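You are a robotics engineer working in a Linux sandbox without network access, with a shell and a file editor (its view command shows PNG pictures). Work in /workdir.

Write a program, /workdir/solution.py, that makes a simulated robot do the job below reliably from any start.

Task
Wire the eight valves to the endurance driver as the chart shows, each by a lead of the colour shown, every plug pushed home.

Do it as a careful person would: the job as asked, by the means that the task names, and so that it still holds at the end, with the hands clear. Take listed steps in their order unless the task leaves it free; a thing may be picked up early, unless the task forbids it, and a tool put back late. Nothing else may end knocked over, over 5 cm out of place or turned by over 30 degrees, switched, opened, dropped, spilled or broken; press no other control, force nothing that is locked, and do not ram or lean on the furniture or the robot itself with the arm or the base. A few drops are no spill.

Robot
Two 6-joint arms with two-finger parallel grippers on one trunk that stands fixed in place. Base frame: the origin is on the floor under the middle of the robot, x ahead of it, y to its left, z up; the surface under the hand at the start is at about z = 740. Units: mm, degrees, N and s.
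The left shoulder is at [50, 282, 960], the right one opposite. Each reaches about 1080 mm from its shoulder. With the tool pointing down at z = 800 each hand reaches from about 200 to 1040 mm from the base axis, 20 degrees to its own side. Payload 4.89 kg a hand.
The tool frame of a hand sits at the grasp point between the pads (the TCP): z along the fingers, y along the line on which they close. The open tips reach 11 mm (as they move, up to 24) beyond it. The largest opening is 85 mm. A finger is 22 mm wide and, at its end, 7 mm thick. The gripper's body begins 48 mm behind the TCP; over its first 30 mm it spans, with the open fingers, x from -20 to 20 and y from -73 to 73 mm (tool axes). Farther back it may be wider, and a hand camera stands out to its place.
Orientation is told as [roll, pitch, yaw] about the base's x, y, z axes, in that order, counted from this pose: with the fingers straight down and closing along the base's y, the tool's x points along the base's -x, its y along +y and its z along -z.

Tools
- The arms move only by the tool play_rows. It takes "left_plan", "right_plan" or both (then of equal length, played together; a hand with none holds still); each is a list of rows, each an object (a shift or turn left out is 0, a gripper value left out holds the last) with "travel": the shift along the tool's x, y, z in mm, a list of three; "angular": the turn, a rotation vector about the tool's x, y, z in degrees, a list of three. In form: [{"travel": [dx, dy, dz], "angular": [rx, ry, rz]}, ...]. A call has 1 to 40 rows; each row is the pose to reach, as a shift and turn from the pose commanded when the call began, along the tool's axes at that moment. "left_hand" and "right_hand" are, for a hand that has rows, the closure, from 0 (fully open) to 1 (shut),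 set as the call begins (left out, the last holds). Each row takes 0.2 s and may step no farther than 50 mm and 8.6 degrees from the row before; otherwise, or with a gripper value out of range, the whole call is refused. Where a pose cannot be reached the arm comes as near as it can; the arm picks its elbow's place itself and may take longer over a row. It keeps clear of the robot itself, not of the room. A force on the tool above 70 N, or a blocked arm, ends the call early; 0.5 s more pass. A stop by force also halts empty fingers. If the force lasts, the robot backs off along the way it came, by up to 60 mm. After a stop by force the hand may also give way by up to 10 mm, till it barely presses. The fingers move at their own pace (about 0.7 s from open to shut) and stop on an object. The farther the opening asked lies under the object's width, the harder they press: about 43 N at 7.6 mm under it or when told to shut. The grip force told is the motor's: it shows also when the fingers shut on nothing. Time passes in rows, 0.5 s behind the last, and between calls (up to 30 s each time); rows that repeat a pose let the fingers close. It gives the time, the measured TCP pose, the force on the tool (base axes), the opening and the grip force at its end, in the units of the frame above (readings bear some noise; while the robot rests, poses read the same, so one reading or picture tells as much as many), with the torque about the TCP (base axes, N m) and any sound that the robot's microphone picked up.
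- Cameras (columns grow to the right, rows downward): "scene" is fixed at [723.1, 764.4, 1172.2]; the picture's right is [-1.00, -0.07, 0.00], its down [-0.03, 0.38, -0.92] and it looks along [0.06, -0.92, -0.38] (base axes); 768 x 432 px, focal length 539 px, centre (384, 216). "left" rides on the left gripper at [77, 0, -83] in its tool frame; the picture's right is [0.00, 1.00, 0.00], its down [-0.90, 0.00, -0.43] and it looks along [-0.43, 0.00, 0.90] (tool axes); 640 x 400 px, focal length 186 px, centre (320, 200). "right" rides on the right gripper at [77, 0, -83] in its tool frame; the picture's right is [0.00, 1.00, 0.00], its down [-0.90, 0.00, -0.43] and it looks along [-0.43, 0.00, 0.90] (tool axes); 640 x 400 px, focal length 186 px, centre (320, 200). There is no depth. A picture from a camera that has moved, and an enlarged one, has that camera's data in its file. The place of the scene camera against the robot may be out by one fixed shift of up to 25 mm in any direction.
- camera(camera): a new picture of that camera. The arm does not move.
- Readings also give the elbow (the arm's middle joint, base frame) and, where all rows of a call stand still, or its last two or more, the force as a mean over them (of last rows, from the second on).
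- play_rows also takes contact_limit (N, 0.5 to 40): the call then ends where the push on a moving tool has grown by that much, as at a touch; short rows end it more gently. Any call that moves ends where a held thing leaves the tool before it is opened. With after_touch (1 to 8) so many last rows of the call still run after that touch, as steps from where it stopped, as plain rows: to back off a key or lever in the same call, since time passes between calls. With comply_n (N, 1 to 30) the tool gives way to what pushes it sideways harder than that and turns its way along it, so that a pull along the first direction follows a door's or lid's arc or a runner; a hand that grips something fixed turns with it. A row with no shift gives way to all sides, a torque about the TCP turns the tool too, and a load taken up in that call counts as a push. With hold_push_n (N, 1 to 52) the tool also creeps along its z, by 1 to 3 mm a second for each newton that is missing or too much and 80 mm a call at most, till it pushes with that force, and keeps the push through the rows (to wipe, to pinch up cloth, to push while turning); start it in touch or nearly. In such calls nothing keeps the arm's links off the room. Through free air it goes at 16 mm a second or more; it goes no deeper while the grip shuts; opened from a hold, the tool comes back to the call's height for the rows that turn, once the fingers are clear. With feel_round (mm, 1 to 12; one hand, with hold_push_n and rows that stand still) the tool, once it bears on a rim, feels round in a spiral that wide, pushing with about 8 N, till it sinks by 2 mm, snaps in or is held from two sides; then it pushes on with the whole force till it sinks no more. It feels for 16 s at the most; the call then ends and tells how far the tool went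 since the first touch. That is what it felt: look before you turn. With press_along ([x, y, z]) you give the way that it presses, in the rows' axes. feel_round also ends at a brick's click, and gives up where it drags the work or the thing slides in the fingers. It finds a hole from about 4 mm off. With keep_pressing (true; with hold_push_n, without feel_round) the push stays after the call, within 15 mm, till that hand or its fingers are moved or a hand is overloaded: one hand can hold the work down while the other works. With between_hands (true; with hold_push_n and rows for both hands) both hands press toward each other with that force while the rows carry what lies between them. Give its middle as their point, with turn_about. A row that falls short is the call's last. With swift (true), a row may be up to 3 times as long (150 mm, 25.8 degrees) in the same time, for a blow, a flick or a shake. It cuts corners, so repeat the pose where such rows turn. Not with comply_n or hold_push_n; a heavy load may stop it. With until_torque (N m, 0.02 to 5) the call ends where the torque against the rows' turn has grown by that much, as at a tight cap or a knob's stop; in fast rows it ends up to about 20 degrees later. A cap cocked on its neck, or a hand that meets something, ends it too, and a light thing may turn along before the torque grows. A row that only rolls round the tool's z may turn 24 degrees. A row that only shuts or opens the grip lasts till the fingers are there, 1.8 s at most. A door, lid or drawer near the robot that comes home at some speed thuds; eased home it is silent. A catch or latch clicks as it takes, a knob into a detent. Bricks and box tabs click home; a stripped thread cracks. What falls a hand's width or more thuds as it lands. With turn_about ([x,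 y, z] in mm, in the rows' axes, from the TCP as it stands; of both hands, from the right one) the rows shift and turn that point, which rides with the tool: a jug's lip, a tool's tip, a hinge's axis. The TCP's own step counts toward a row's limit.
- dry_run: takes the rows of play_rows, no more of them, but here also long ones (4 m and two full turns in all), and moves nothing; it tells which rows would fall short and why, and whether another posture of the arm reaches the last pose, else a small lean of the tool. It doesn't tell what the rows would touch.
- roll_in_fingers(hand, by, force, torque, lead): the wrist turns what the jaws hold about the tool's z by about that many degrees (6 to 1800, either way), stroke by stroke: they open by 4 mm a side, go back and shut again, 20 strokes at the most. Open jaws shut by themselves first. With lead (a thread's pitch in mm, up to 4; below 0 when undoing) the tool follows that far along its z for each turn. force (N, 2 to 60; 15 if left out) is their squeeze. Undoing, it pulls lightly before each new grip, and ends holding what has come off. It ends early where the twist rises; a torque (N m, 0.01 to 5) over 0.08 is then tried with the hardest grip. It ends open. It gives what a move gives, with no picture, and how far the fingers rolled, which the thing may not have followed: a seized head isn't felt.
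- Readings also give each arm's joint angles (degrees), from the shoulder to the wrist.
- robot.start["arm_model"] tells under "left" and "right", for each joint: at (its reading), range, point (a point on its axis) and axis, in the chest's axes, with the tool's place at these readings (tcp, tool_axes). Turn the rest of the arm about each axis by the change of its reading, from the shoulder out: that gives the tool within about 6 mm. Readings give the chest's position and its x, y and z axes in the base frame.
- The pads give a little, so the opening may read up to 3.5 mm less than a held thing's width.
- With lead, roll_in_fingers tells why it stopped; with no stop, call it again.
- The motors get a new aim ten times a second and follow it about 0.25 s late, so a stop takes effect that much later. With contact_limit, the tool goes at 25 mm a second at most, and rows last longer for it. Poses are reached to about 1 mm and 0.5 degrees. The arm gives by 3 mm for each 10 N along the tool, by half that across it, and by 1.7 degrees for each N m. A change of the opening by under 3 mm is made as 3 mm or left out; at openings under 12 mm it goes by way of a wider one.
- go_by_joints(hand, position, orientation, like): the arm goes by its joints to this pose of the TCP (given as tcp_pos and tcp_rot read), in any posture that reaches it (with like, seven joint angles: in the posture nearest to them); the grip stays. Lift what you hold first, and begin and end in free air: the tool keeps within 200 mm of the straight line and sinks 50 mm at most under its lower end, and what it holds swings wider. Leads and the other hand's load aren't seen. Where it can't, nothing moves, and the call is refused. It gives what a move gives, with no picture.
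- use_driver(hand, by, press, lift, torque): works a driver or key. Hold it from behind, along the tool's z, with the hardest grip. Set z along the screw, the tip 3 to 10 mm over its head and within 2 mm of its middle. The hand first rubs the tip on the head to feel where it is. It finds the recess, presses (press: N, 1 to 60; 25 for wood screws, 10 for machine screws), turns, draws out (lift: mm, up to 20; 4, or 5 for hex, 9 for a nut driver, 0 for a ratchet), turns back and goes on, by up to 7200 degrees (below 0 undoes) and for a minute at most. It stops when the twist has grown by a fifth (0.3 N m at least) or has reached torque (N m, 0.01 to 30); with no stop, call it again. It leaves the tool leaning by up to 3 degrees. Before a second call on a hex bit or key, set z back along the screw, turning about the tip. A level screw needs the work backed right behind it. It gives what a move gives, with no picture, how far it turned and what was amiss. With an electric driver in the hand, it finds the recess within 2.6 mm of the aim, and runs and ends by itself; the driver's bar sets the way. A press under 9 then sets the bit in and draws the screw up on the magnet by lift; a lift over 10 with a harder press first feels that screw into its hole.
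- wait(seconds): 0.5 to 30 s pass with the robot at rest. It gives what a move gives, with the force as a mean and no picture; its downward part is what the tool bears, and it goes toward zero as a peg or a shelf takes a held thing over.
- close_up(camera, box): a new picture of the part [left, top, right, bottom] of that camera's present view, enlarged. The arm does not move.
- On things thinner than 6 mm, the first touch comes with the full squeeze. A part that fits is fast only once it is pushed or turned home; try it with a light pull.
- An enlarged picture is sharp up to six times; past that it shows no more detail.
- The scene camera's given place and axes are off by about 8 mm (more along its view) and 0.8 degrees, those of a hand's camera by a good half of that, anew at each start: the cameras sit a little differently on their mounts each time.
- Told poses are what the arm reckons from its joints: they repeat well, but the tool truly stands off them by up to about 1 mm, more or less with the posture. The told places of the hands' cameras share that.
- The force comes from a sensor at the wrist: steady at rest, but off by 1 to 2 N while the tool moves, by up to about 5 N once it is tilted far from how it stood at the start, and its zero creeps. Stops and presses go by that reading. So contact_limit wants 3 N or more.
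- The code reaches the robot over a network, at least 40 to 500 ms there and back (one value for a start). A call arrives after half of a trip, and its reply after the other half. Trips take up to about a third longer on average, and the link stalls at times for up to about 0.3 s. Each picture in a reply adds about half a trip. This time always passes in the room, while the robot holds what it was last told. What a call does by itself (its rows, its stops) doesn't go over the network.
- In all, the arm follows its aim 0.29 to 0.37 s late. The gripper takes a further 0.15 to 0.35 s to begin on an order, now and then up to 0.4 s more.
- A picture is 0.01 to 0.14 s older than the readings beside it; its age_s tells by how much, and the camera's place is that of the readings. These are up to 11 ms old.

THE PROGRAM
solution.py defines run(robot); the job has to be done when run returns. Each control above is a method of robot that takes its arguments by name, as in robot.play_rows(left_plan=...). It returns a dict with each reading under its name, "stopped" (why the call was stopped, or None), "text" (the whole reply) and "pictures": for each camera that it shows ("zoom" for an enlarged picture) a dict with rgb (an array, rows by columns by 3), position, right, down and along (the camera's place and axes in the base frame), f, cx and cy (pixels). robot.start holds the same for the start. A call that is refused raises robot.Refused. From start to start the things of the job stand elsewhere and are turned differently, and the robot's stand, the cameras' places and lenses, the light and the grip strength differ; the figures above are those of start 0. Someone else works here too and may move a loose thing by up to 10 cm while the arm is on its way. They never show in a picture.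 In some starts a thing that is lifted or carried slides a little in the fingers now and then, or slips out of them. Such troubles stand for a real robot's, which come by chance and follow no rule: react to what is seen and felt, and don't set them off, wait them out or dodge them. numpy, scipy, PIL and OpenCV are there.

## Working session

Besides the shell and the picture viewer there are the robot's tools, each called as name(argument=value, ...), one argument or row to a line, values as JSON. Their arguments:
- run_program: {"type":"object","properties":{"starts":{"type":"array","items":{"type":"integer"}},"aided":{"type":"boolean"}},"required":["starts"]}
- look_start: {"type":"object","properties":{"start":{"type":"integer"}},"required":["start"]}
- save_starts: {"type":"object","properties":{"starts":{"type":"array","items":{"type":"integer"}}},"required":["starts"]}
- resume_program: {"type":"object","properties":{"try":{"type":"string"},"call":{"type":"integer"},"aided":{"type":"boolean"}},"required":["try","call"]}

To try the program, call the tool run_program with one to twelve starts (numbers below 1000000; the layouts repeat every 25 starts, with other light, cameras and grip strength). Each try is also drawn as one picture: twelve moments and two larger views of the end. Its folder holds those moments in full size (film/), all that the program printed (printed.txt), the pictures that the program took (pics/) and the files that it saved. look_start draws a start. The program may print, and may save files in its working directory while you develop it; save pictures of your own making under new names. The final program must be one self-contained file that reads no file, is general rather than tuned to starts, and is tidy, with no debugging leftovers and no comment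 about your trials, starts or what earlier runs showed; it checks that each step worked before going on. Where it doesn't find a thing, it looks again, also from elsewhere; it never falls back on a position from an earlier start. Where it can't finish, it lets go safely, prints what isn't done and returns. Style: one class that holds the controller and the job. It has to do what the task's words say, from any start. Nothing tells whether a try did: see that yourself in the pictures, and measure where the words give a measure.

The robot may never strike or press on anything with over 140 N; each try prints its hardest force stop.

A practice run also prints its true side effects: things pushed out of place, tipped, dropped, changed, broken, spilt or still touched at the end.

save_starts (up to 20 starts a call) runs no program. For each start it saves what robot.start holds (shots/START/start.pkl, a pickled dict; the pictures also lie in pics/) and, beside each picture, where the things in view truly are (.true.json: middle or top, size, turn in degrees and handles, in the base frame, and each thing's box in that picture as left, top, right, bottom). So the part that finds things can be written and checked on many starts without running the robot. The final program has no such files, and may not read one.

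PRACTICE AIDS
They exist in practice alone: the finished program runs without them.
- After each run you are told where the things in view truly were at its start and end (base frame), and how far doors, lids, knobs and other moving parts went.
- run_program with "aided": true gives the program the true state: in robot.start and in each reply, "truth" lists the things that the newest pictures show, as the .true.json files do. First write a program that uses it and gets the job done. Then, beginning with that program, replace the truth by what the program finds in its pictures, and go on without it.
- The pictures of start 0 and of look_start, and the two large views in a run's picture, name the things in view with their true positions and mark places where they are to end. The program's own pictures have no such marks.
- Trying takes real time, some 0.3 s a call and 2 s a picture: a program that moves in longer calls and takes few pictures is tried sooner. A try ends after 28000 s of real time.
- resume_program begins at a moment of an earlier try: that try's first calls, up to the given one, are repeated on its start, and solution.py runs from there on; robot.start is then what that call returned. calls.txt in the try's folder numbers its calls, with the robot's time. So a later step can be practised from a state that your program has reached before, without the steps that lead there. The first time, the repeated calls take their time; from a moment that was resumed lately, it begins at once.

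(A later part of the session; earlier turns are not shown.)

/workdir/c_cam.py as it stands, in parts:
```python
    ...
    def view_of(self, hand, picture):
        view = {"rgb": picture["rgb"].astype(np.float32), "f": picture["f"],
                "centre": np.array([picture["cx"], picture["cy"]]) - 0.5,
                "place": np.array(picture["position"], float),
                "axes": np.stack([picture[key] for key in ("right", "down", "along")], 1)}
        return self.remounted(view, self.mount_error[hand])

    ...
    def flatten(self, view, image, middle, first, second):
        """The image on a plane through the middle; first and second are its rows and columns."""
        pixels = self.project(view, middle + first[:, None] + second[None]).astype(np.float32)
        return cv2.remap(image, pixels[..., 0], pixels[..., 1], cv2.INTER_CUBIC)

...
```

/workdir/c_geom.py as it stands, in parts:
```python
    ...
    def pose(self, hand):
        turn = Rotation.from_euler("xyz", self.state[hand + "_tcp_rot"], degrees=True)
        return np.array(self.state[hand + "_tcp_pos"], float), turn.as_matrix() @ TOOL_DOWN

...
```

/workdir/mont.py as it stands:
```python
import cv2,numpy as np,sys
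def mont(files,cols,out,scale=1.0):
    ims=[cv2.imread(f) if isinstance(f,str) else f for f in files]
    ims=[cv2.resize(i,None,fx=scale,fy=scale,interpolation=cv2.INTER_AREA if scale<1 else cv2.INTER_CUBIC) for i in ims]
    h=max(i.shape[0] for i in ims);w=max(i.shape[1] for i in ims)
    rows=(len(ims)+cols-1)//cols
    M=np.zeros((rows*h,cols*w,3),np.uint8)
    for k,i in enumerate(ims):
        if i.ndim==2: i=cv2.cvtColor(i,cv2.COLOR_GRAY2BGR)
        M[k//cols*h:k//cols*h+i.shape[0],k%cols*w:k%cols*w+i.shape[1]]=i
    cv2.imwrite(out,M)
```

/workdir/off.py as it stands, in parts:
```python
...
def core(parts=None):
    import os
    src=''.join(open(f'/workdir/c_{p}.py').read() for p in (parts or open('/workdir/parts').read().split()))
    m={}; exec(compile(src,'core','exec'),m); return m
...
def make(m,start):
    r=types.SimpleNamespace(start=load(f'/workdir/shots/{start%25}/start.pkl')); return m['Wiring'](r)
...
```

```bash
cd /workdir; ls; cat parts; cat c_head.py c_geom.py c_cam.py
```

```text
body.py
c_cam.py
c_geom.py
c_head.py
c_plug.py
c_rig.py
devlib.py
kin.py
mont.py
off.py
parts
pics
pk.py
runs
shots
solution.py
start0
t1.py
t2.py
t3.py
t4.py
t5.py
t6.py
v
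head geom cam rig plug
"""Wires eight valves to the endurance driver as the chart shows.

Each lead is lifted by one end until it hangs free. The two hands then take its
plugs out of the air, tips down, and push them into the charted sockets.
Lengths are in mm, angles in degrees, forces in N.
"""
import cv2
import numpy as np
from scipy.ndimage import map_coordinates
from scipy.optimize import least_squares, linear_sum_assignment
from scipy.spatial.transform import Rotation

HANDS = ("left", "right")
SIDE = {"left": 1.0, "right": -1.0}
OTHER = {"left": "right", "right": "left"}
COLOURS = ("yellow", "blue")
X, Y, Z = np.eye(3)
TOOL_DOWN = np.diag([-1.0, 1.0, -1.0])
TABLE_HEIGHT = 740.0
FULL_OPENING = 85.0
FINGER_END = 24.0

# The row of sockets from left to right: place along the row and height over the table.
ROW_PLACES = np.array([324, 278, 232, 186, 112, 80, 48, 16,
                       -16, -48, -80, -112, -186, -232, -278, -324.0])
ROW_HEIGHTS = np.array([65.5] * 4 + [52.5] * 8 + [65.5] * 4)
DRIVER = tuple(range(4, 12))
VALVES = (0, 1, 2, 3, 12, 13, 14, 15)

# A plug along its axis, counted from the middle of its coloured body toward the cord.
PIN_END, COLLAR_END, BODY_FRONT, BODY_REAR, SLEEVE_END = -29.7, -19.5, -10.5, 10.5, 20.5
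PIN_RADIUS, BODY_RADIUS = 4.2, 7.5


class Trouble(Exception):
    """A step did not work."""


class Wiring:
    """The controller and the job."""

    def __init__(self, robot):
        self.robot = robot
        self.state = robot.start
        self.aim = {hand: self.pose(hand) for hand in HANDS}
        self.mount = {hand: self.told_mount(hand) for hand in HANDS}
        self.mount_error = {hand: np.zeros(6) for hand in HANDS}
        self.table = TABLE_HEIGHT
        self.rig = None
        self.sockets = {}
        self.held = {}
        self.plugged = {}
        self.links = []

    # Geometry

    @staticmethod
    def unit(vector):
        vector = np.asarray(vector, float)
        return vector / np.maximum(np.linalg.norm(vector, axis=-1, keepdims=True), 1e-9)

    @staticmethod
    def turn(rotation_vector):
        return Rotation.from_rotvec(rotation_vector, degrees=True).as_matrix()

    @staticmethod
    def turn_of(matrix):
        return Rotation.from_matrix(matrix).as_rotvec(degrees=True)

    def angle(self, first, second):
        return np.degrees(np.arccos(np.clip(self.unit(first) @ self.unit(second), -1, 1)))

    def attitude(self, heading, pitch):
        """Tool axes with the fingers pitched from straight down toward the heading."""
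        return self.turn(Z * heading) @ self.turn(-Y * pitch) @ TOOL_DOWN

    def on_rig(self, back, left, height):
        """A point behind and left of the middle of the socket row, over the table."""
        middle, heading = self.rig
        return np.array([*middle, self.table]) + self.turn(Z * heading) @ [back, left, height]

    def to_rig(self, points):
        middle, heading = self.rig
        return (np.asarray(points) - [*middle, self.table]) @ self.turn(Z * heading)

    def reachable(self, hand, place, axes):
        """Whether the arm takes this pose, elbow bent and last joint within its range."""
        model = self.robot.start["arm_model"][hand]
        base, shoulder, _, elbow, knuckle, wrist, _ = np.array(model["point"])
        across = np.array(model["axis"][1])
        offset = (base - wrist) @ across
        span = sum(np.linalg.norm(np.cross(link, across))
                   for link in (elbow - shoulder, knuckle - elbow))
        reach = (place - axes[:, 2] * np.linalg.norm(wrist - model["tcp"])
                 - base - self.robot.start["chest position"])
        swing = np.arctan2(reach[1], reach[0]) + np.arcsin(offset / np.hypot(*reach[:2]))
        across = np.array([-np.sin(swing), np.cos(swing), 0])
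        link = np.cross(axes[:, 2], across)
        if np.linalg.norm(link) < 0.3:
            return False
        link = self.unit(link)
        reach = reach - link * np.linalg.norm(np.cross(wrist - knuckle, model["axis"][1]))
        return (np.linalg.norm(np.cross(reach, across)) < span - 15
                and self.angle(link, -axes[:, 0]) < 168)

    # Motion

    def pose(self, hand):
        turn = Rotation.from_euler("xyz", self.state[hand + "_tcp_rot"], degrees=True)
        return np.array(self.state[hand + "_tcp_pos"], float), turn.as_matrix() @ TOOL_DOWN

    def force(self, hand):
        return np.array(self.state[hand + "_force"], float)

    def opening(self, hand):
        return self.state[hand + "_width"]

    def play(self, poses, openings=None, **options):
        """Plays one row for each pose, given in the base frame."""
        for hand, track in poses.items():
            place, axes = self.aim[hand]
            options[hand + "_plan"] = [{"travel": ((point - place) @ axes).tolist(),
                                        "angular": self.turn_of(axes.T @ frame).tolist()}
                                       for point, frame in track]
        for hand, opening in (openings or {}).items():
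            options[hand + "_hand"] = 1 - opening / FULL_OPENING
        self.state = self.robot.play_rows(**options)
        stopped = bool(self.state["stopped"])
        for hand, track in poses.items():
            self.aim[hand] = self.pose(hand) if stopped or "hold_push_n" in options else track[-1]
        return not stopped

    def glide(self, paths, speed=200.0, ramp=0.4, rest=0, openings=None, **options):
        """Moves the hands through their waypoints together, starting and ending gently."""
        legs = max(len(path) for path in paths.values())
        stops = {hand: [self.aim[hand], *path, *path[-1:] * (legs - len(path))]
                 for hand, path in paths.items()}
        spans = [max(max(np.linalg.norm(way[leg + 1][0] - way[leg][0]) / speed,
                         np.linalg.norm(self.turn_of(way[leg][1].T @ way[leg + 1][1])) / 42, 1e-3)
                     for way in stops.values()) for leg in range(legs)]
        pace = np.convolve(np.ones(int(np.ceil(sum(spans) / 0.2))),
                           np.ones(max(1, round(ramp / 0.2))))
        shares = np.interp(np.cumsum(pace) / pace.sum() * sum(spans),
                           np.cumsum([0, *spans]), np.arange(legs + 1))
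        tracks = {hand: [] for hand in paths}
        for share in [*shares, *[legs] * rest]:
            leg = min(int(share), legs - 1)
            for hand, way in stops.items():
                (start, first), (end, last) = way[leg], way[leg + 1]
                part = share - leg
                tracks[hand].append((start + part * (end - start),
                                     first @ self.turn(part * self.turn_of(first.T @ last))))
        for row in range(0, len(shares) + rest, 40):
            if not self.play({hand: track[row:row + 40] for hand, track in tracks.items()},
                             openings, **options):
                return False
        return True

    def travel(self, paths, **options):
        """Moves through free air and makes sure that the hands arrive."""
        for _ in range(3):
            if not self.glide(paths, **options):
                raise Trouble("the arm was stopped on its way: " + str(self.state["stopped"]))
            paths = {hand: path[-1:] for hand, path in paths.items() if not self.arrived(hand)}
            if not paths:
                return
            options["openings"] = None
            self.aim.update({hand: self.pose(hand) for hand in paths})
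        raise Trouble("the arm does not reach its goal")

    def arrived(self, hand):
        (place, axes), (goal, frame) = self.pose(hand), self.aim[hand]
        return (np.linalg.norm(place - goal) < 3.5
                and np.linalg.norm(self.turn_of(axes.T @ frame)) < 2)

    def grip(self, hand, opening):
        self.play({hand: [self.aim[hand]]}, {hand: opening})

    # Cameras

    def told_mount(self, hand):
        picture = self.robot.start["pictures"][hand]
        place, axes = self.pose(hand)
        frame = np.stack([picture[key] for key in ("right", "down", "along")], 1)
        return (picture["position"] - place) @ axes, axes.T @ frame

    def remounted(self, view, error):
        """The view with the camera shifted and turned on its mount."""
        return dict(view, place=view["place"] + view["axes"] @ error[:3],
                    axes=view["axes"] @ self.turn(error[3:]))

    def view_of(self, hand, picture):
        view = {"rgb": picture["rgb"].astype(np.float32), "f": picture["f"],
                "centre": np.array([picture["cx"], picture["cy"]]) - 0.5,
                "place": np.array(picture["position"], float),
                "axes": np.stack([picture[key] for key in ("right", "down", "along")], 1)}
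        return self.remounted(view, self.mount_error[hand])

    def view_in_tool(self, hand):
        """The hand's camera in the frame of its tool."""
        view = self.view_of(hand, self.robot.start["pictures"][hand])
        view["place"], view["axes"] = self.mount[hand]
        return self.remounted(view, self.mount_error[hand])

    def look(self, hand):
        return self.view_of(hand, self.robot.camera(camera=hand)["pictures"][hand])

    def look_at(self, hand, point, radius):
        """An enlarged picture of a ball about the point."""
        place, axes = self.pose(hand)
        camera = self.view_in_tool(hand)
        local = (point - place) @ axes
        depth = max((local - camera["place"]) @ camera["axes"][:, 2], 30)
        return self.enlarge(hand, self.project(camera, local), camera["f"] * radius / depth)

    def enlarge(self, hand, pixel, half_height):
        size = np.array(self.robot.start["pictures"][hand]["rgb"].shape[1::-1])
        half = size / 2 * np.clip(2 * half_height / size[1], 1 / 6, 0.98)
        middle = np.clip(pixel, half, size - half)
        box = np.round([*(middle - half), *(middle + half)]).astype(int).tolist()
        return self.view_of(hand, self.robot.close_up(camera=hand, box=box)["pictures"]["zoom"])

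    @staticmethod
    def project(view, points):
        local = (np.asarray(points) - view["place"]) @ view["axes"]
        return view["centre"] + view["f"] * local[..., :2] / np.maximum(local[..., 2:], 1.0)

    @staticmethod
    def in_picture(view, pixels):
        return np.all((pixels >= 1) & (pixels <= np.array(view["rgb"].shape[1::-1]) - 2), axis=-1)

    @staticmethod
    def sample(image, pixels):
        return map_coordinates(image, [pixels[..., 1], pixels[..., 0]], order=1, mode="nearest")

    def flatten(self, view, image, middle, first, second):
        """The image on a plane through the middle; first and second are its rows and columns."""
        pixels = self.project(view, middle + first[:, None] + second[None]).astype(np.float32)
        return cv2.remap(image, pixels[..., 0], pixels[..., 1], cv2.INTER_CUBIC)

    @staticmethod
    def grey(view):
        if "grey" not in view:
            view["grey"] = view["rgb"].mean(2)
        return view["grey"]

    @staticmethod
    def tint(view, colour):
        """How strongly each pixel has the colour: 0 for grey, about 0.7 for a lead."""
        if colour not in view:
            red, green, blue = cv2.split(cv2.GaussianBlur(view["rgb"], (0, 0), 0.6))
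            if colour == "yellow":
                view[colour] = (np.minimum(red, 1.35 * green) - blue) / (red + 12)
            else:
                view[colour] = (blue - np.maximum(red, 0.6 * green)) / (blue + 12)
        return view[colour]

    def coloured(self, view, colour):
        """Near 1 where a pixel has the colour of a lead, 0 elsewhere."""
        return np.clip((self.tint(view, colour) - 0.25) / 0.22, 0, 1)
```

```bash
cd /workdir; cat c_rig.py c_plug.py; cat off.py; cat t6.py
```

```text
    # The sockets

    def spot_driver(self, view):
        """The middle and heading of the driver's socket row, with the quality of the match."""
        step = 2.0
        back, left = np.meshgrid(np.arange(-18, 52, step), np.arange(-140, 141, step),
                                 indexing="ij")
        across = np.abs(left[..., None] - ROW_PLACES[list(DRIVER)]).min(-1)
        model = np.full(back.shape, 0.15, np.float32)
        model[(np.abs(back - 27) < 9.5) & (across < 9.5)] = 0.85
        model[np.abs(np.hypot(back, across) - 8) < 1.5] = 0.5
        model[(back < -14) | (back > 46) | (np.abs(left) > 135)] = 0.8
        model = cv2.GaussianBlur(model, (0, 0), 0.8)
        middle = np.array([*view["place"][:2], self.table + ROW_HEIGHTS[DRIVER[0]]])
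        depths, widths = np.arange(-200, 400, step), np.arange(-550, 550, step)
        best = (-1.0, None, None)
        for heading in np.arange(-20.0, 20.1, 1.0):
            ahead, aside, _ = self.turn(Z * heading).T
            plan = self.flatten(view, self.grey(view), middle,
                                depths[:, None] * ahead, widths[:, None] * aside)
            _, quality, _, (column, row) = cv2.minMaxLoc(
                cv2.matchTemplate(plan + self.dither(plan.shape), model, cv2.TM_CCOEFF_NORMED))
            if quality > best[0]:
                place = middle + (depths[row] + 18) * ahead + (widths[column] + 140) * aside
                best = (quality, place[:2], heading)
        return best

    @staticmethod
    def dither(shape):
        return (np.indices(shape).sum(0) % 2).astype(np.float32) * 4

    def ring_middle(self, view, guess, reach):
        """The middle of the concentric rings of a socket near the guess, or None."""
        step, radius = 0.25, 10.5
        grid = np.arange(-radius - reach, radius + reach + step / 2, step)
        corners = guess + (radius + 2) * np.array([X + Y, X - Y, Y - X, -X - Y])
        if not self.in_picture(view, self.project(view, corners)).all():
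            return None
        patch = self.flatten(view, self.grey(view), guess, grid[:, None] * X, grid[:, None] * Y)
        patch = np.log(np.maximum(patch, 0) + 20)
        slope = cv2.Sobel(patch, cv2.CV_32F, 0, 1) + 1j * cv2.Sobel(patch, cv2.CV_32F, 1, 0)
        strength = np.abs(slope) + 1e-6
        near = np.arange(-radius, radius + step / 2, step)
        spoke = near[:, None] + 1j * near[None] + 1e-6
        weight = ((np.abs(spoke) > 3) & (np.abs(spoke) < radius)) / np.abs(spoke)

        def spread(field, kernel):
            return cv2.matchTemplate(field.astype(np.float32), kernel.astype(np.float32),
                                     cv2.TM_CCORR)

        field, kernel = slope ** 2 / strength, weight * (spoke / np.abs(spoke)) ** 2
        radial = spread(field.real, kernel.real) + spread(field.imag, kernel.imag)
        row, column = np.unravel_index(radial.argmax(), radial.shape)
        if (min(row, column) < 1 or max(row, column) > len(radial) - 2
                or radial[row, column] < 0.7 * spread(strength, weight)[row, column]):
            return None
        shift = np.array([row + self.crest(radial[row - 1:row + 2, column]),
                          column + self.crest(radial[row, column - 1:column + 2])])
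        return guess + [*(shift * step - reach), 0]

    @staticmethod
    def crest(three):
        """Where a parabola through three values peaks, from the middle one."""
        bend = np.minimum(three[0] - 2 * three[1] + three[2], -1e-9)
        return np.clip(0.5 * (three[0] - three[2]) / bend, -1, 1)

    def socket_row(self, values):
        """The sockets for a row's x, y, z and heading, and a shift of each valve bank."""
        points = np.stack([np.zeros(16), ROW_PLACES, ROW_HEIGHTS], 1)
        points[:4] += values[4:7]
        points[12:] += values[7:10]
        return values[:3] + points @ self.turn(Z * values[3]).T

    def calibrate(self, hand, views):
        """Fits the camera's seat on its mount and the sockets to the uncorrected views."""
        middle, heading = self.rig
        start = np.array([*middle, self.table, heading] + [0.0] * 12)
        leeway = np.array([20, 20, 10, 3] + [1] * 6 + [5] * 3 + [0.7] * 3)
        values, sights = start, []

        def misfit(trial):
            sockets = self.socket_row(trial)
            moved = [self.remounted(view, trial[10:]) for view in views]
            errors = [self.project(moved[number], sockets[socket]) - pixel
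                      for number, socket, pixel in sights]
            return np.concatenate([*errors, 0.2 * (trial - start) / leeway])

        for reach in (13, 8, 3):
            sights = []
            for number, view in enumerate(views):
                moved = self.remounted(view, values[10:])
                for socket, guess in enumerate(self.socket_row(values)):
                    found = self.ring_middle(moved, guess, reach)
                    if found is not None:
                        sights.append((number, socket, self.project(moved, found)))
            if len(sights) < 8:
                return False
            fit = least_squares(misfit, values, loss="cauchy", f_scale=max(0.3, reach / 6))
            values = fit.x
        good = np.linalg.norm(fit.fun[:2 * len(sights)].reshape(-1, 2), axis=1) < 0.8
        counts = np.bincount([sight[0] for sight, ok in zip(sights, good) if ok])
        self.report(f"{hand}: {good.sum()}/{len(good)} {counts} {values.round(2)}")
        if good.sum() < 24 or (counts >= 3).sum() < 4:
            return False
        self.mount_error[hand], self.sockets[hand] = values[10:], self.socket_row(values)
        return True

    # The plugs

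    def plug_scores(self, view, colour, middles, axes):
        """How much the picture looks like a plug at each pose; 1 is a perfect match."""
        sight = view["place"] - middles
        facing = self.unit(sight - axes * np.sum(sight * axes, -1, keepdims=True))
        aside = np.cross(axes, facing)
        mask = self.coloured(view, colour)

        def mean(marks, radius):
            along, across = np.array(marks, float).T
            height = np.sqrt(np.maximum(radius ** 2 - across ** 2, 0))
            pixels = self.project(view, middles[:, None] + along[:, None] * axes[:, None]
                                  + across[:, None] * aside[:, None]
                                  + height[:, None] * facing[:, None])
            return (self.sample(mask, pixels) * self.in_picture(view, pixels)).mean(1)

        body = mean([(s, t) for s in (-8.5, 0, 8) for t in (-5.5, 0, 5.5)], BODY_RADIUS)
        sleeve = mean([(16, 0), (20, 0), (24, 0)], 2)
        collar = mean([(s, t) for s in (-13, -17) for t in (-4, 0, 4)], BODY_RADIUS)
        flanks = mean([(s, t) for s in (-7, 0, 7) for t in (-10, 10)]
                      + [(17, -6.5), (17, 6.5)], 0)
        return 0.75 * body + 0.25 * sleeve - 0.6 * collar - 0.45 * flanks

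    def best_poses(self, view, colour, middles, axes, least=0.5, apart=11.0):
        """The distinct plugs among all pairs of the given places and directions, best first."""
        thick = cv2.blur(self.coloured(view, colour), (3, 3))
        pixels = self.project(view, middles)
        middles = middles[(self.sample(thick, pixels) > 0.6) & self.in_picture(view, pixels)]
        if not len(middles):
            return []
        scores = np.array([self.plug_scores(view, colour, middles, np.tile(axis, (len(middles), 1)))
                           for axis in axes])
        choice, scores = scores.argmax(0), scores.max(0)
        rays = self.unit(middles - view["place"])
        found = []
        while scores.max() > least:
            best = scores.argmax()
            found.append({"middle": middles[best], "axis": axes[choice[best]],
                          "colour": colour, "score": scores[best]})
            scores[np.linalg.norm(np.cross(rays, middles[best] - view["place"]), axis=1)
                   < apart] = 0
        return found

    def outline(self, eye, middle, axis, gripped):
        """Points of the plug's edges seen from the eye: along, radius, bearing, kind, outward.

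        Kind 1 marks an edge of the coloured part. Outward is 0 on a side, and on a rim
        the way along the axis in which the colour ends.
        """
        ahead = (eye - middle) @ axis
        distance = np.linalg.norm(np.cross(eye - middle, axis))
        marks = []

        def sides(places, radii, kind):
            for place, radius in zip(places, np.broadcast_to(radii, len(places))):
                bearing = np.arccos(radius / distance)
                marks.extend((place, radius, way * bearing, kind, 0) for way in (-1, 1))

        def rim(place, radius, bearings, kind, outward, far=False):
            marks.extend((place, radius, np.radians(bearing + 180 * far), kind, outward)
                         for bearing in bearings)

        widest = 55 if gripped else 75
        sides(np.linspace(PIN_END + 1.5, COLLAR_END - 3, 7), PIN_RADIUS, 0)
        sides(np.linspace(COLLAR_END + 1, BODY_FRONT - (4 if gripped else 1), 6), BODY_RADIUS, 0)
        sides(np.linspace(BODY_REAR + 4, SLEEVE_END - 1, 4), np.linspace(3.7, 3.0, 4), 1)
        if not gripped:
            sides(np.linspace(BODY_FRONT + 1, BODY_REAR - 2, 12), BODY_RADIUS, 1)
        rim(PIN_END, PIN_RADIUS - 0.7, np.linspace(-45, 45, 8), 0, -1, ahead < PIN_END)
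        rim(COLLAR_END, BODY_RADIUS - 0.4, (-65, -58, -51, -44, 44, 51, 58, 65), 0, -1,
            ahead < COLLAR_END)
        rim(BODY_FRONT, BODY_RADIUS, np.linspace(-widest, widest, 21), 1, -1)
        outer = np.linspace(43, widest - 5 * (not gripped), 4)
        rim(BODY_REAR, BODY_RADIUS - 0.5, [*-outer, *outer], 1, 1, ahead > BODY_REAR)
        return np.array(marks)

    def outline_points(self, eye, middle, axis, marks, shift=0.0):
        facing = self.unit(eye - middle - axis * ((eye - middle) @ axis))
        along, radius, bearing, _, outward = marks.T[:, :, None]
        radius = radius + shift * (outward == 0)
        return (middle + (along + shift * outward) * axis
                + radius * (np.cos(bearing) * facing + np.sin(bearing) * np.cross(axis, facing)))

    def fit_plug(self, view, plug, prior, gripped=False, reaches=(3.0, 2.0, 1.2, 0.7, 0.5)):
        """Refines a plug's pose on its edges. prior(middle, axis) adds weighted misfits."""
        eye, middle, axis = view["place"], plug["middle"], plug["axis"]
        light = np.log(cv2.GaussianBlur(self.grey(view), (0, 0), 0.7) + 25)
        tint = self.tint(view, plug["colour"])
        for reach in reaches:
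            scale = view["f"] / ((middle - eye) @ view["axes"][:, 2])
            marks = self.outline(eye, middle, axis, gripped)
            pixels = self.project(view, self.outline_points(eye, middle, axis, marks))
            normals = self.unit(
                self.project(view, self.outline_points(eye, middle, axis, marks, 0.5)) - pixels)
            steps = np.arange(-np.ceil(reach * scale) - 2, np.ceil(reach * scale) + 2.1, 0.5)
            lines = pixels[:, None] + steps[:, None] * normals[:, None]
            painted = marks[:, 3] > 0
            tints, lights = self.sample(tint, lines), self.sample(light, lines)
            edge = np.where(painted[:, None], (tints[:, :-4] - tints[:, 4:]) / 0.15,
                            np.abs(lights[:, :-4] - lights[:, 4:]) / 0.15)
            steps = steps[2:-2]
            peak = 1 + (edge * np.exp(-0.7 * (steps / steps[-1]) ** 2))[:, 1:-1].argmax(1)
            three = np.take_along_axis(edge, peak[:, None] + [-1, 0, 1], 1).T
            offset = steps[peak] + 0.5 * self.crest(three)
            weight = np.clip(three[1] * 1.5 - 0.3, 0, 1) * self.in_picture(view, pixels)
            weight *= np.where(painted, 1.0, 0.7 if reach < 1.5 else 0.25)
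            edges = pixels + offset[:, None] * normals
            first = self.unit(np.cross(axis, eye - middle))
            second = np.cross(axis, first)

            def moved(change):
                return middle + change[:3], self.unit(
                    axis + (change[3] * first + change[4] * second) / 20)

            def misfit(change):
                pose = moved(change)
                gaps = np.sum((self.project(view, self.outline_points(eye, *pose, marks)) - edges)
                              * normals, 1) / scale
                soft = max(reach / 4, 0.5 / scale)
                gaps = np.sign(gaps) * soft * np.sqrt(np.log1p((gaps / soft) ** 2))
                return np.concatenate([weight * gaps / 0.3, prior(*pose)])

            middle, axis = moved(least_squares(misfit, np.zeros(5), max_nfev=15).x)
        agree = (np.abs(offset) < max(0.35 * scale, 1.0)) & (weight > 0.2)
        return dict(plug, middle=middle, axis=axis, fit=agree.mean())

    def lying_plugs(self, view, corner, size, step=2.5):
        """The plugs that lie on the table within a rectangle."""
        grid = np.mgrid[0:size[0]:step, 0:size[1]:step].reshape(2, -1).T + corner
        middles = np.column_stack([grid, np.full(len(grid), self.table + 7)])
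        headings = np.radians(np.arange(0, 360, 10))
        axes = np.stack([np.cos(headings), np.sin(headings), 0 * headings], 1)
        return [plug for colour in COLOURS
                for plug in self.best_poses(view, colour, middles, axes, 0.62)]

    def fit_lying(self, view, plug):
        return self.fit_plug(view, plug, lambda middle, axis: [(middle[2] - self.table - 7.3) / 1.0,
                                                               axis[2] / 0.08])

    def hanging_plug(self, view, colour, guess, spread):
        """The plug that hangs tip down within the spread of the guess, or None."""
        ray = self.unit(guess - view["place"])
        aside = self.unit(np.cross(Z, ray))
        frame = np.array([ray, aside, np.cross(ray, aside)])
        step = max(1.5, spread / 30)
        grid = np.mgrid[-spread:spread + 1:max(8, spread / 4), -spread:spread:step,
                        -spread:spread:step].reshape(3, -1).T
        axes = self.unit([Z + lean * aside for lean in np.linspace(-0.6, 0.6, 9)])

        def prior(middle, axis):
            return [*(middle - guess) / spread, *axis[:2] / 0.3]

        fits = [self.fit_plug(view, plug, prior)
                for plug in self.best_poses(view, colour, guess + grid @ frame, axes)[:3]]
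        fits = [plug for plug in fits if plug["fit"] > 0.45]
        return max(fits, key=lambda plug: plug["fit"], default=None)

    def gripped_plug(self, view, guess):
        """The pose of the plug between the pads; the view is in the frame of the tool."""
        middle, axis = guess["middle"] * [1, 0, 1], self.unit(guess["axis"] * [1, 0, 1])
        sight = self.unit(middle - view["place"])
        shifts = np.arange(-14, 14.1, 1.0)[:, None] * self.unit(np.cross(sight, Y))
        found = self.best_poses(view, guess["colour"], middle + shifts, axis[None], 0.35)
        if not found:
            return None

        def prior(middle, axis):
            return [middle[1] / 0.7, axis[1] / 0.05]

        starts = [dict(found[0], axis=self.turn(Y * lean) @ axis,
                       middle=found[0]["middle"] + depth * sight)
                  for lean, depth in ((0, 0), (-12, 0), (12, 0), (0, -7), (0, 7))]
        fits = [self.fit_plug(view, start, prior, gripped=True) for start in starts]
        best = max(fits, key=lambda plug: plug["fit"])
        return best if best["fit"] > 0.45 else None

    def report(self, text):
        print(text)
import pickle,glob,types,numpy as np,cv2,time,sys
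from mont import mont
np.set_printoptions(precision=2,suppress=True,linewidth=200)
def core(parts=None):
    import os
    src=''.join(open(f'/workdir/c_{p}.py').read() for p in (parts or open('/workdir/parts').read().split()))
    m={}; exec(compile(src,'core','exec'),m); return m
def load(f): return pickle.load(open(f,'rb'))
def pic(f): return list(load(f)['pictures'].values())[-1]
def make(m,start):
    r=types.SimpleNamespace(start=load(f'/workdir/shots/{start%25}/start.pkl')); return m['Wiring'](r)
def draw(W,view,plugs,gripped=False,im=None,k=1):
    if im is None:
        im=np.ascontiguousarray(view['rgb'][:,:,::-1].astype(np.uint8)); im=cv2.resize(im,None,fx=k,fy=k,interpolation=cv2.INTER_CUBIC)
    for p in plugs:
        if p is None: continue
        mk=W.outline(view['place'],p['middle'],p['axis'],gripped)
        for (u,v),kk in zip((W.project(view,W.outline_points(view['place'],p['middle'],p['axis'],mk))+0.5)*k-0.5,mk[:,3]):
            cv2.circle(im,(int(u*16),int(v*16)),14,(0,0,255) if kk else (0,255,0),-1,cv2.LINE_AA,4)
    return im
from off import *
m=core()
ims=[]
for s in (0,4,7,10):
    W=make(m,s); d=f'runs/006_start{s}/'
    for h in ('left','right'):
        t=time.time()
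        print('start view',W.spot_driver(W.view_of(h,W.robot.start['pictures'][h])))
        vs=[W.view_of(h,pic(d+f'{h}{k}.pkl')) for k in range(5)]
        q,mid,hd=W.spot_driver(vs[1]); W.rig=(mid,hd); print(q,mid,hd,time.time()-t)
        print(W.calibrate(h,vs),time.time()-t)
    h='left'
    for z in ('0z0','0z1'):
        v=W.view_of(h,pic(d+f'{h}{z}.pkl')); t=time.time()
        pl=W.lying_plugs(v,[770,-100],[250,700]); t1=time.time()-t
        pl=[W.fit_lying(v,p) for p in pl]
        for p in pl: print('   ',p['colour'],p['middle']-3*p['axis'],'%.1f %.1f s%.2f f%.2f'%(np.degrees(np.arctan2(p['axis'][1],p['axis'][0])),np.degrees(p['axis'][2]),p['score'],p['fit']))
        ims.append(draw(W,v,pl))
    print(t1,time.time()-t)
mont(ims,3,'v/a.png')
```

```bash
cd /workdir; cat devlib.py; cat body.py; cat mont.py; ls runs; ls runs/006_start0
```

```text
import numpy as np, pickle, json, cv2, time
from scipy.spatial.transform import Rotation as Rot
R0=np.diag([-1.,1.,-1.])
def rpy2R(r): return Rot.from_euler('xyz',r,degrees=True).as_matrix()@R0
def R2rpy(R): return Rot.from_matrix(R@R0.T).as_euler('xyz',degrees=True)
def rot(ax,deg): return Rot.from_rotvec(np.asarray(ax,float)*deg,degrees=True).as_matrix()
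def pick_R(az,tilt): return rot([0,0,1],az)@rot([0,1,0],tilt)@R0
class Dev:
    def __init__(s,robot):
        s.r=robot; s.last=robot.start; s.cmd={h:s.pose(h) for h in ('left','right')}
    def pose(s,h): return np.array(s.last[h+'_tcp_pos'],float), rpy2R(s.last[h+'_tcp_rot'])
    def move(s,h,p,R,step=30.,turn=6.,grip=None,hold=0,about=None,**kw):
        p0,Ra=s.cmd[h]; p=np.array(p,float)
        o=np.zeros(3) if about is None else np.array(about,float)
        # p is the place of the point 'about' (tool frame)
        a0=p0+Ra@o
        d=Ra.T@(p-a0); w=Rot.from_matrix(Ra.T@R).as_rotvec(degrees=True)
        n=int(max(1,np.ceil(np.linalg.norm(d)/step),np.ceil(np.linalg.norm(w)/turn)))
        rows=[]
        for k in range(1,n+1):
            Rk=Rot.from_rotvec(w*k/n,degrees=True).as_matrix()
            rows.append({'travel':list(map(float,o+d*k/n-Rk@o)),'angular':list(map(float,w*k/n))})
        rows+=[rows[-1]]*hold
        if grip is not None: kw[h+'_hand']=1-grip/85.
        t=time.time()
        s.last=L=s.r.play_rows(**{h+'_plan':rows},**kw)
        s.cmd[h]=(p-R@o,R)
        pm,Rm=s.pose(h)
        print('mv',np.round(s.cmd[h][0],1),'err',np.round(pm-s.cmd[h][0],1),np.round(Rot.from_matrix(Rm@R.T).as_rotvec(degrees=True),1),'F',L[h+'_force'],'w',L[h+'_width'],L[h+'_finger_force'],'stop',L['stopped'],'t',L['clock'],'real %.1f'%(time.time()-t),[l for l in L['text'].split('\n') if not l.startswith(('left','right','chest','clock'))])
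        if L['stopped'] or 'hold_push_n' in kw: s.cmd[h]=(pm,Rm)
        return L
    def grip(s,h,w,n=3):
        return s.move(h,*s.cmd[h],grip=w,hold=n)
    def save(s,rep,name):
        rep=dict(rep); rep['state']={k:v for k,v in s.last.items() if k not in('pictures','truth')}
        pickle.dump(rep,open(name+'.pkl','wb'))
    def cam(s,c,name):
        rep=s.r.camera(camera=c); s.save(rep,name); s.pic=rep['pictures'][c]; return rep
    def zoom(s,c,box,name):
        rep=s.r.close_up(camera=c,box=[int(b) for b in box]); s.save(rep,name); return rep
def proj(pic,P):
    d=np.array(P,float)-pic['position']
    z=d@pic['along']
    return np.stack([pic['cx']+pic['f']*(d@pic['right'])/z,pic['cy']+pic['f']*(d@pic['down'])/z],-1)
def move2(s,T,step=40.,turn=8.,hold=0,grip=None,**kw):
    pl={};n=1;dw={}
    for h,(p,R) in T.items():
        p0,Ra=s.cmd[h]; d=Ra.T@(np.array(p,float)-p0); w=Rot.from_matrix(Ra.T@R).as_rotvec(degrees=True); dw[h]=d,w
        n=int(max(n,np.ceil(np.linalg.norm(d)/step),np.ceil(np.linalg.norm(w)/turn)))
    for h,(d,w) in dw.items():
        rows=[{'travel':list(map(float,d*k/n)),'angular':list(map(float,w*k/n))} for k in range(1,n+1)]
        kw[h+'_plan']=rows+[rows[-1]]*hold
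        if grip is not None: kw[h+'_hand']=1-grip/85.
        s.cmd[h]=(np.array(T[h][0],float),T[h][1])
    t=time.time(); s.last=L=s.r.play_rows(**kw)
    print('mv2',[np.round(s.pose(h)[0]-s.cmd[h][0],1) for h in T],L['stopped'],L['clock'],'real %.1f'%(time.time()-t))
Dev.move2=move2
def run(robot):
    D=Dev(robot); h='left'
    key=round(robot.start['left_tcp_pos'][0])
    c,az={668:([924,284,747],-8),599:([900,410,747],-21),485:([871,316,747],-34),666:([812,205,747],11)}[key]
    tail=rot([0,0,1],az)@[1,0,0]
    g=np.array(c,float)+tail*4
    R=pick_R(az,0); o=[0,0,18.5]
    D.move2({h:(g+[0,0,70],R),'right':([700,-200,1100],pick_R(60,-50))},grip=26)
    D.move(h,g,R,about=o,step=20,hold=1)
    D.grip(h,0)
    D.cam('right','a0')
    D.move(h,g+[10,0,120],pick_R(az,-10),about=o,step=20)
    D.cam('right','a1')
    D.move(h,g+[10,0,240],pick_R(az,-20),about=o,step=20)
    D.cam('right','a2')
    D.move(h,g+[0,0,360],pick_R(az,-30),about=o,step=20)
    D.cam('right','a3')
    D.move(h,[830,250,1200],pick_R(0,-30),about=o,step=20)
    D.cam('right','a4')
    D.cam('scene','a5')
    D.cam('left','a6')
    D.move(h,[760,150,1300],pick_R(0,0),about=o,step=20)
    for k in range(3): D.zoom('right',[240,130,400,230],'z%d'%k)
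    D.cam('right','a7')
    D.cam('left','a8')
import cv2,numpy as np,sys
def mont(files,cols,out,scale=1.0):
    ims=[cv2.imread(f) if isinstance(f,str) else f for f in files]
    ims=[cv2.resize(i,None,fx=scale,fy=scale,interpolation=cv2.INTER_AREA if scale<1 else cv2.INTER_CUBIC) for i in ims]
    h=max(i.shape[0] for i in ims);w=max(i.shape[1] for i in ims)
    rows=(len(ims)+cols-1)//cols
    M=np.zeros((rows*h,cols*w,3),np.uint8)
    for k,i in enumerate(ims):
        if i.ndim==2: i=cv2.cvtColor(i,cv2.COLOR_GRAY2BGR)
        M[k//cols*h:k//cols*h+i.shape[0],k%cols*w:k%cols*w+i.shape[1]]=i
    cv2.imwrite(out,M)
003_start0
004_start0
005_start0
006_start0
006_start10
006_start4
006_start7
007_start0
007_start10
007_start4
007_start7
calls.txt
film
film.png
left0.pkl
left0z0.pkl
left0z1.pkl
left0z2.pkl
left0z3.pkl
left1.pkl
left2.pkl
left3.pkl
left4.pkl
left5.pkl
left5z.pkl
pics
printed.txt
right0.pkl
right0z0.pkl
right0z1.pkl
right0z2.pkl
right0z3.pkl
right1.pkl
right2.pkl
right3.pkl
right4.pkl
right5.pkl
right5z.pkl
solution.py
```

View /workdir/v/a.png

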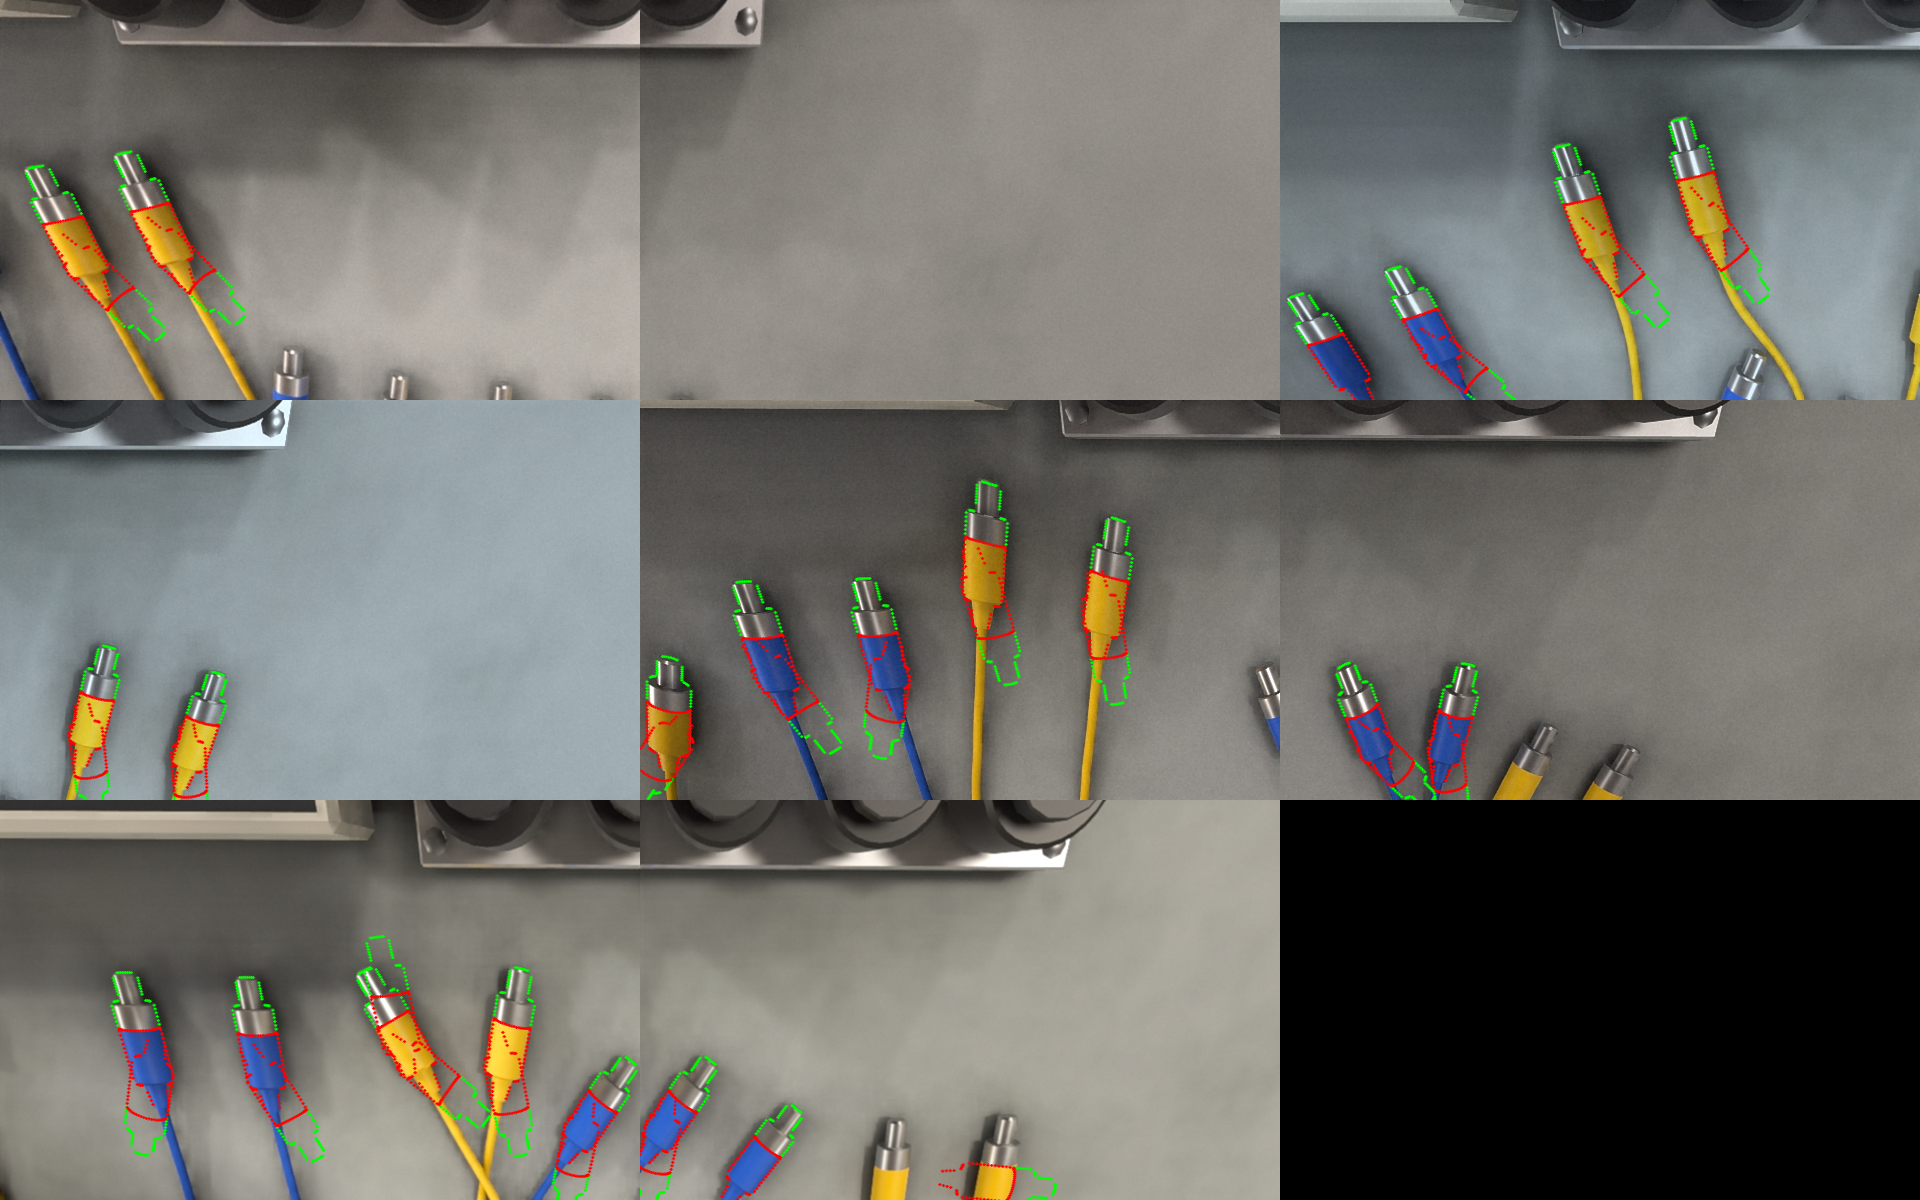

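View /workdir/start0/pics/000_scene.png

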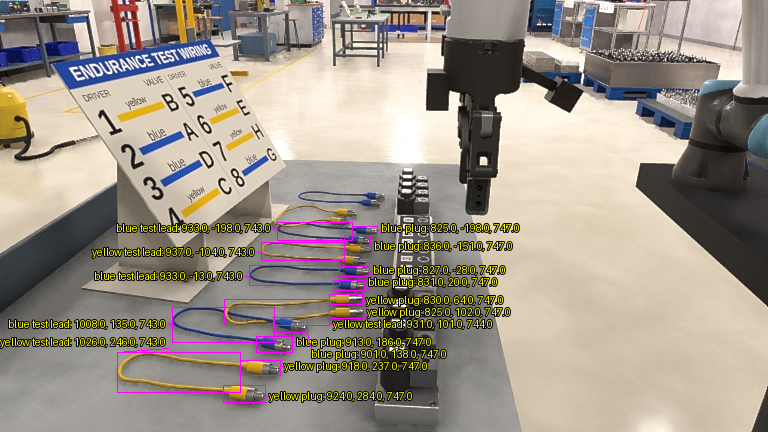

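```bash
cd /workdir; cat > t7.py <<'E'
from off import *
m=core()
ims=[]
for s in range(0,25,2):
    W=make(m,s)
    row=[]
    for h in ('left','right'):
        v=W.view_of(h,W.robot.start['pictures'][h])
        mid=np.array([0,0,792.5])
        p=W.flatten(v,v['rgb'],mid,np.arange(660,790,1.2)[::-1][:,None]*m['X'],np.arange(-450,480,1.2)[::-1][:,None]*m['Y'])
        row.append(np.clip(p,0,255).astype(np.uint8)[:,:,::-1])
    ims+=row
    print(s,W.pose('left')[0],W.pose('right')[0])
mont(ims,2,'v/a.png')
E
python t7.py
```

```text
0 [ 668.2  243.  1000.3] [ 634.5 -244.8  998.9]
2 [ 538.6  156.1 1021.6] [ 592.3 -255.9 1085.1]
4 [ 666.1  285.1 1004.2] [ 526.4 -192.1 1065.2]
6 [ 691.8  369.2 1062.8] [ 544.4 -134.4 1023.5]
8 [ 656.8  283.  1010.2] [ 578.  -146.6  999.5]
10 [ 485.   342.6 1050.4] [ 545.  -131.4 1032. ]
12 [ 583.9  389.1 1085. ] [ 553.4  -90.2 1006.7]
14 [ 538.9  323.5 1060. ] [ 529.2 -185.1 1026.7]
16 [ 646.7  475.3 1051.1] [ 542.2 -141.6 1002.4]
18 [ 632.2  359.9 1042.5] [ 623.1 -215.7 1058.4]
20 [ 512.1  226.9 1022.2] [ 541.7 -142.8 1040.6]
22 [ 641.   335.2 1084.8] [ 524.  -200.3 1052.8]
24 [ 490.5  366.2 1093.7] [ 599.9 -164.6 1096.6]
```

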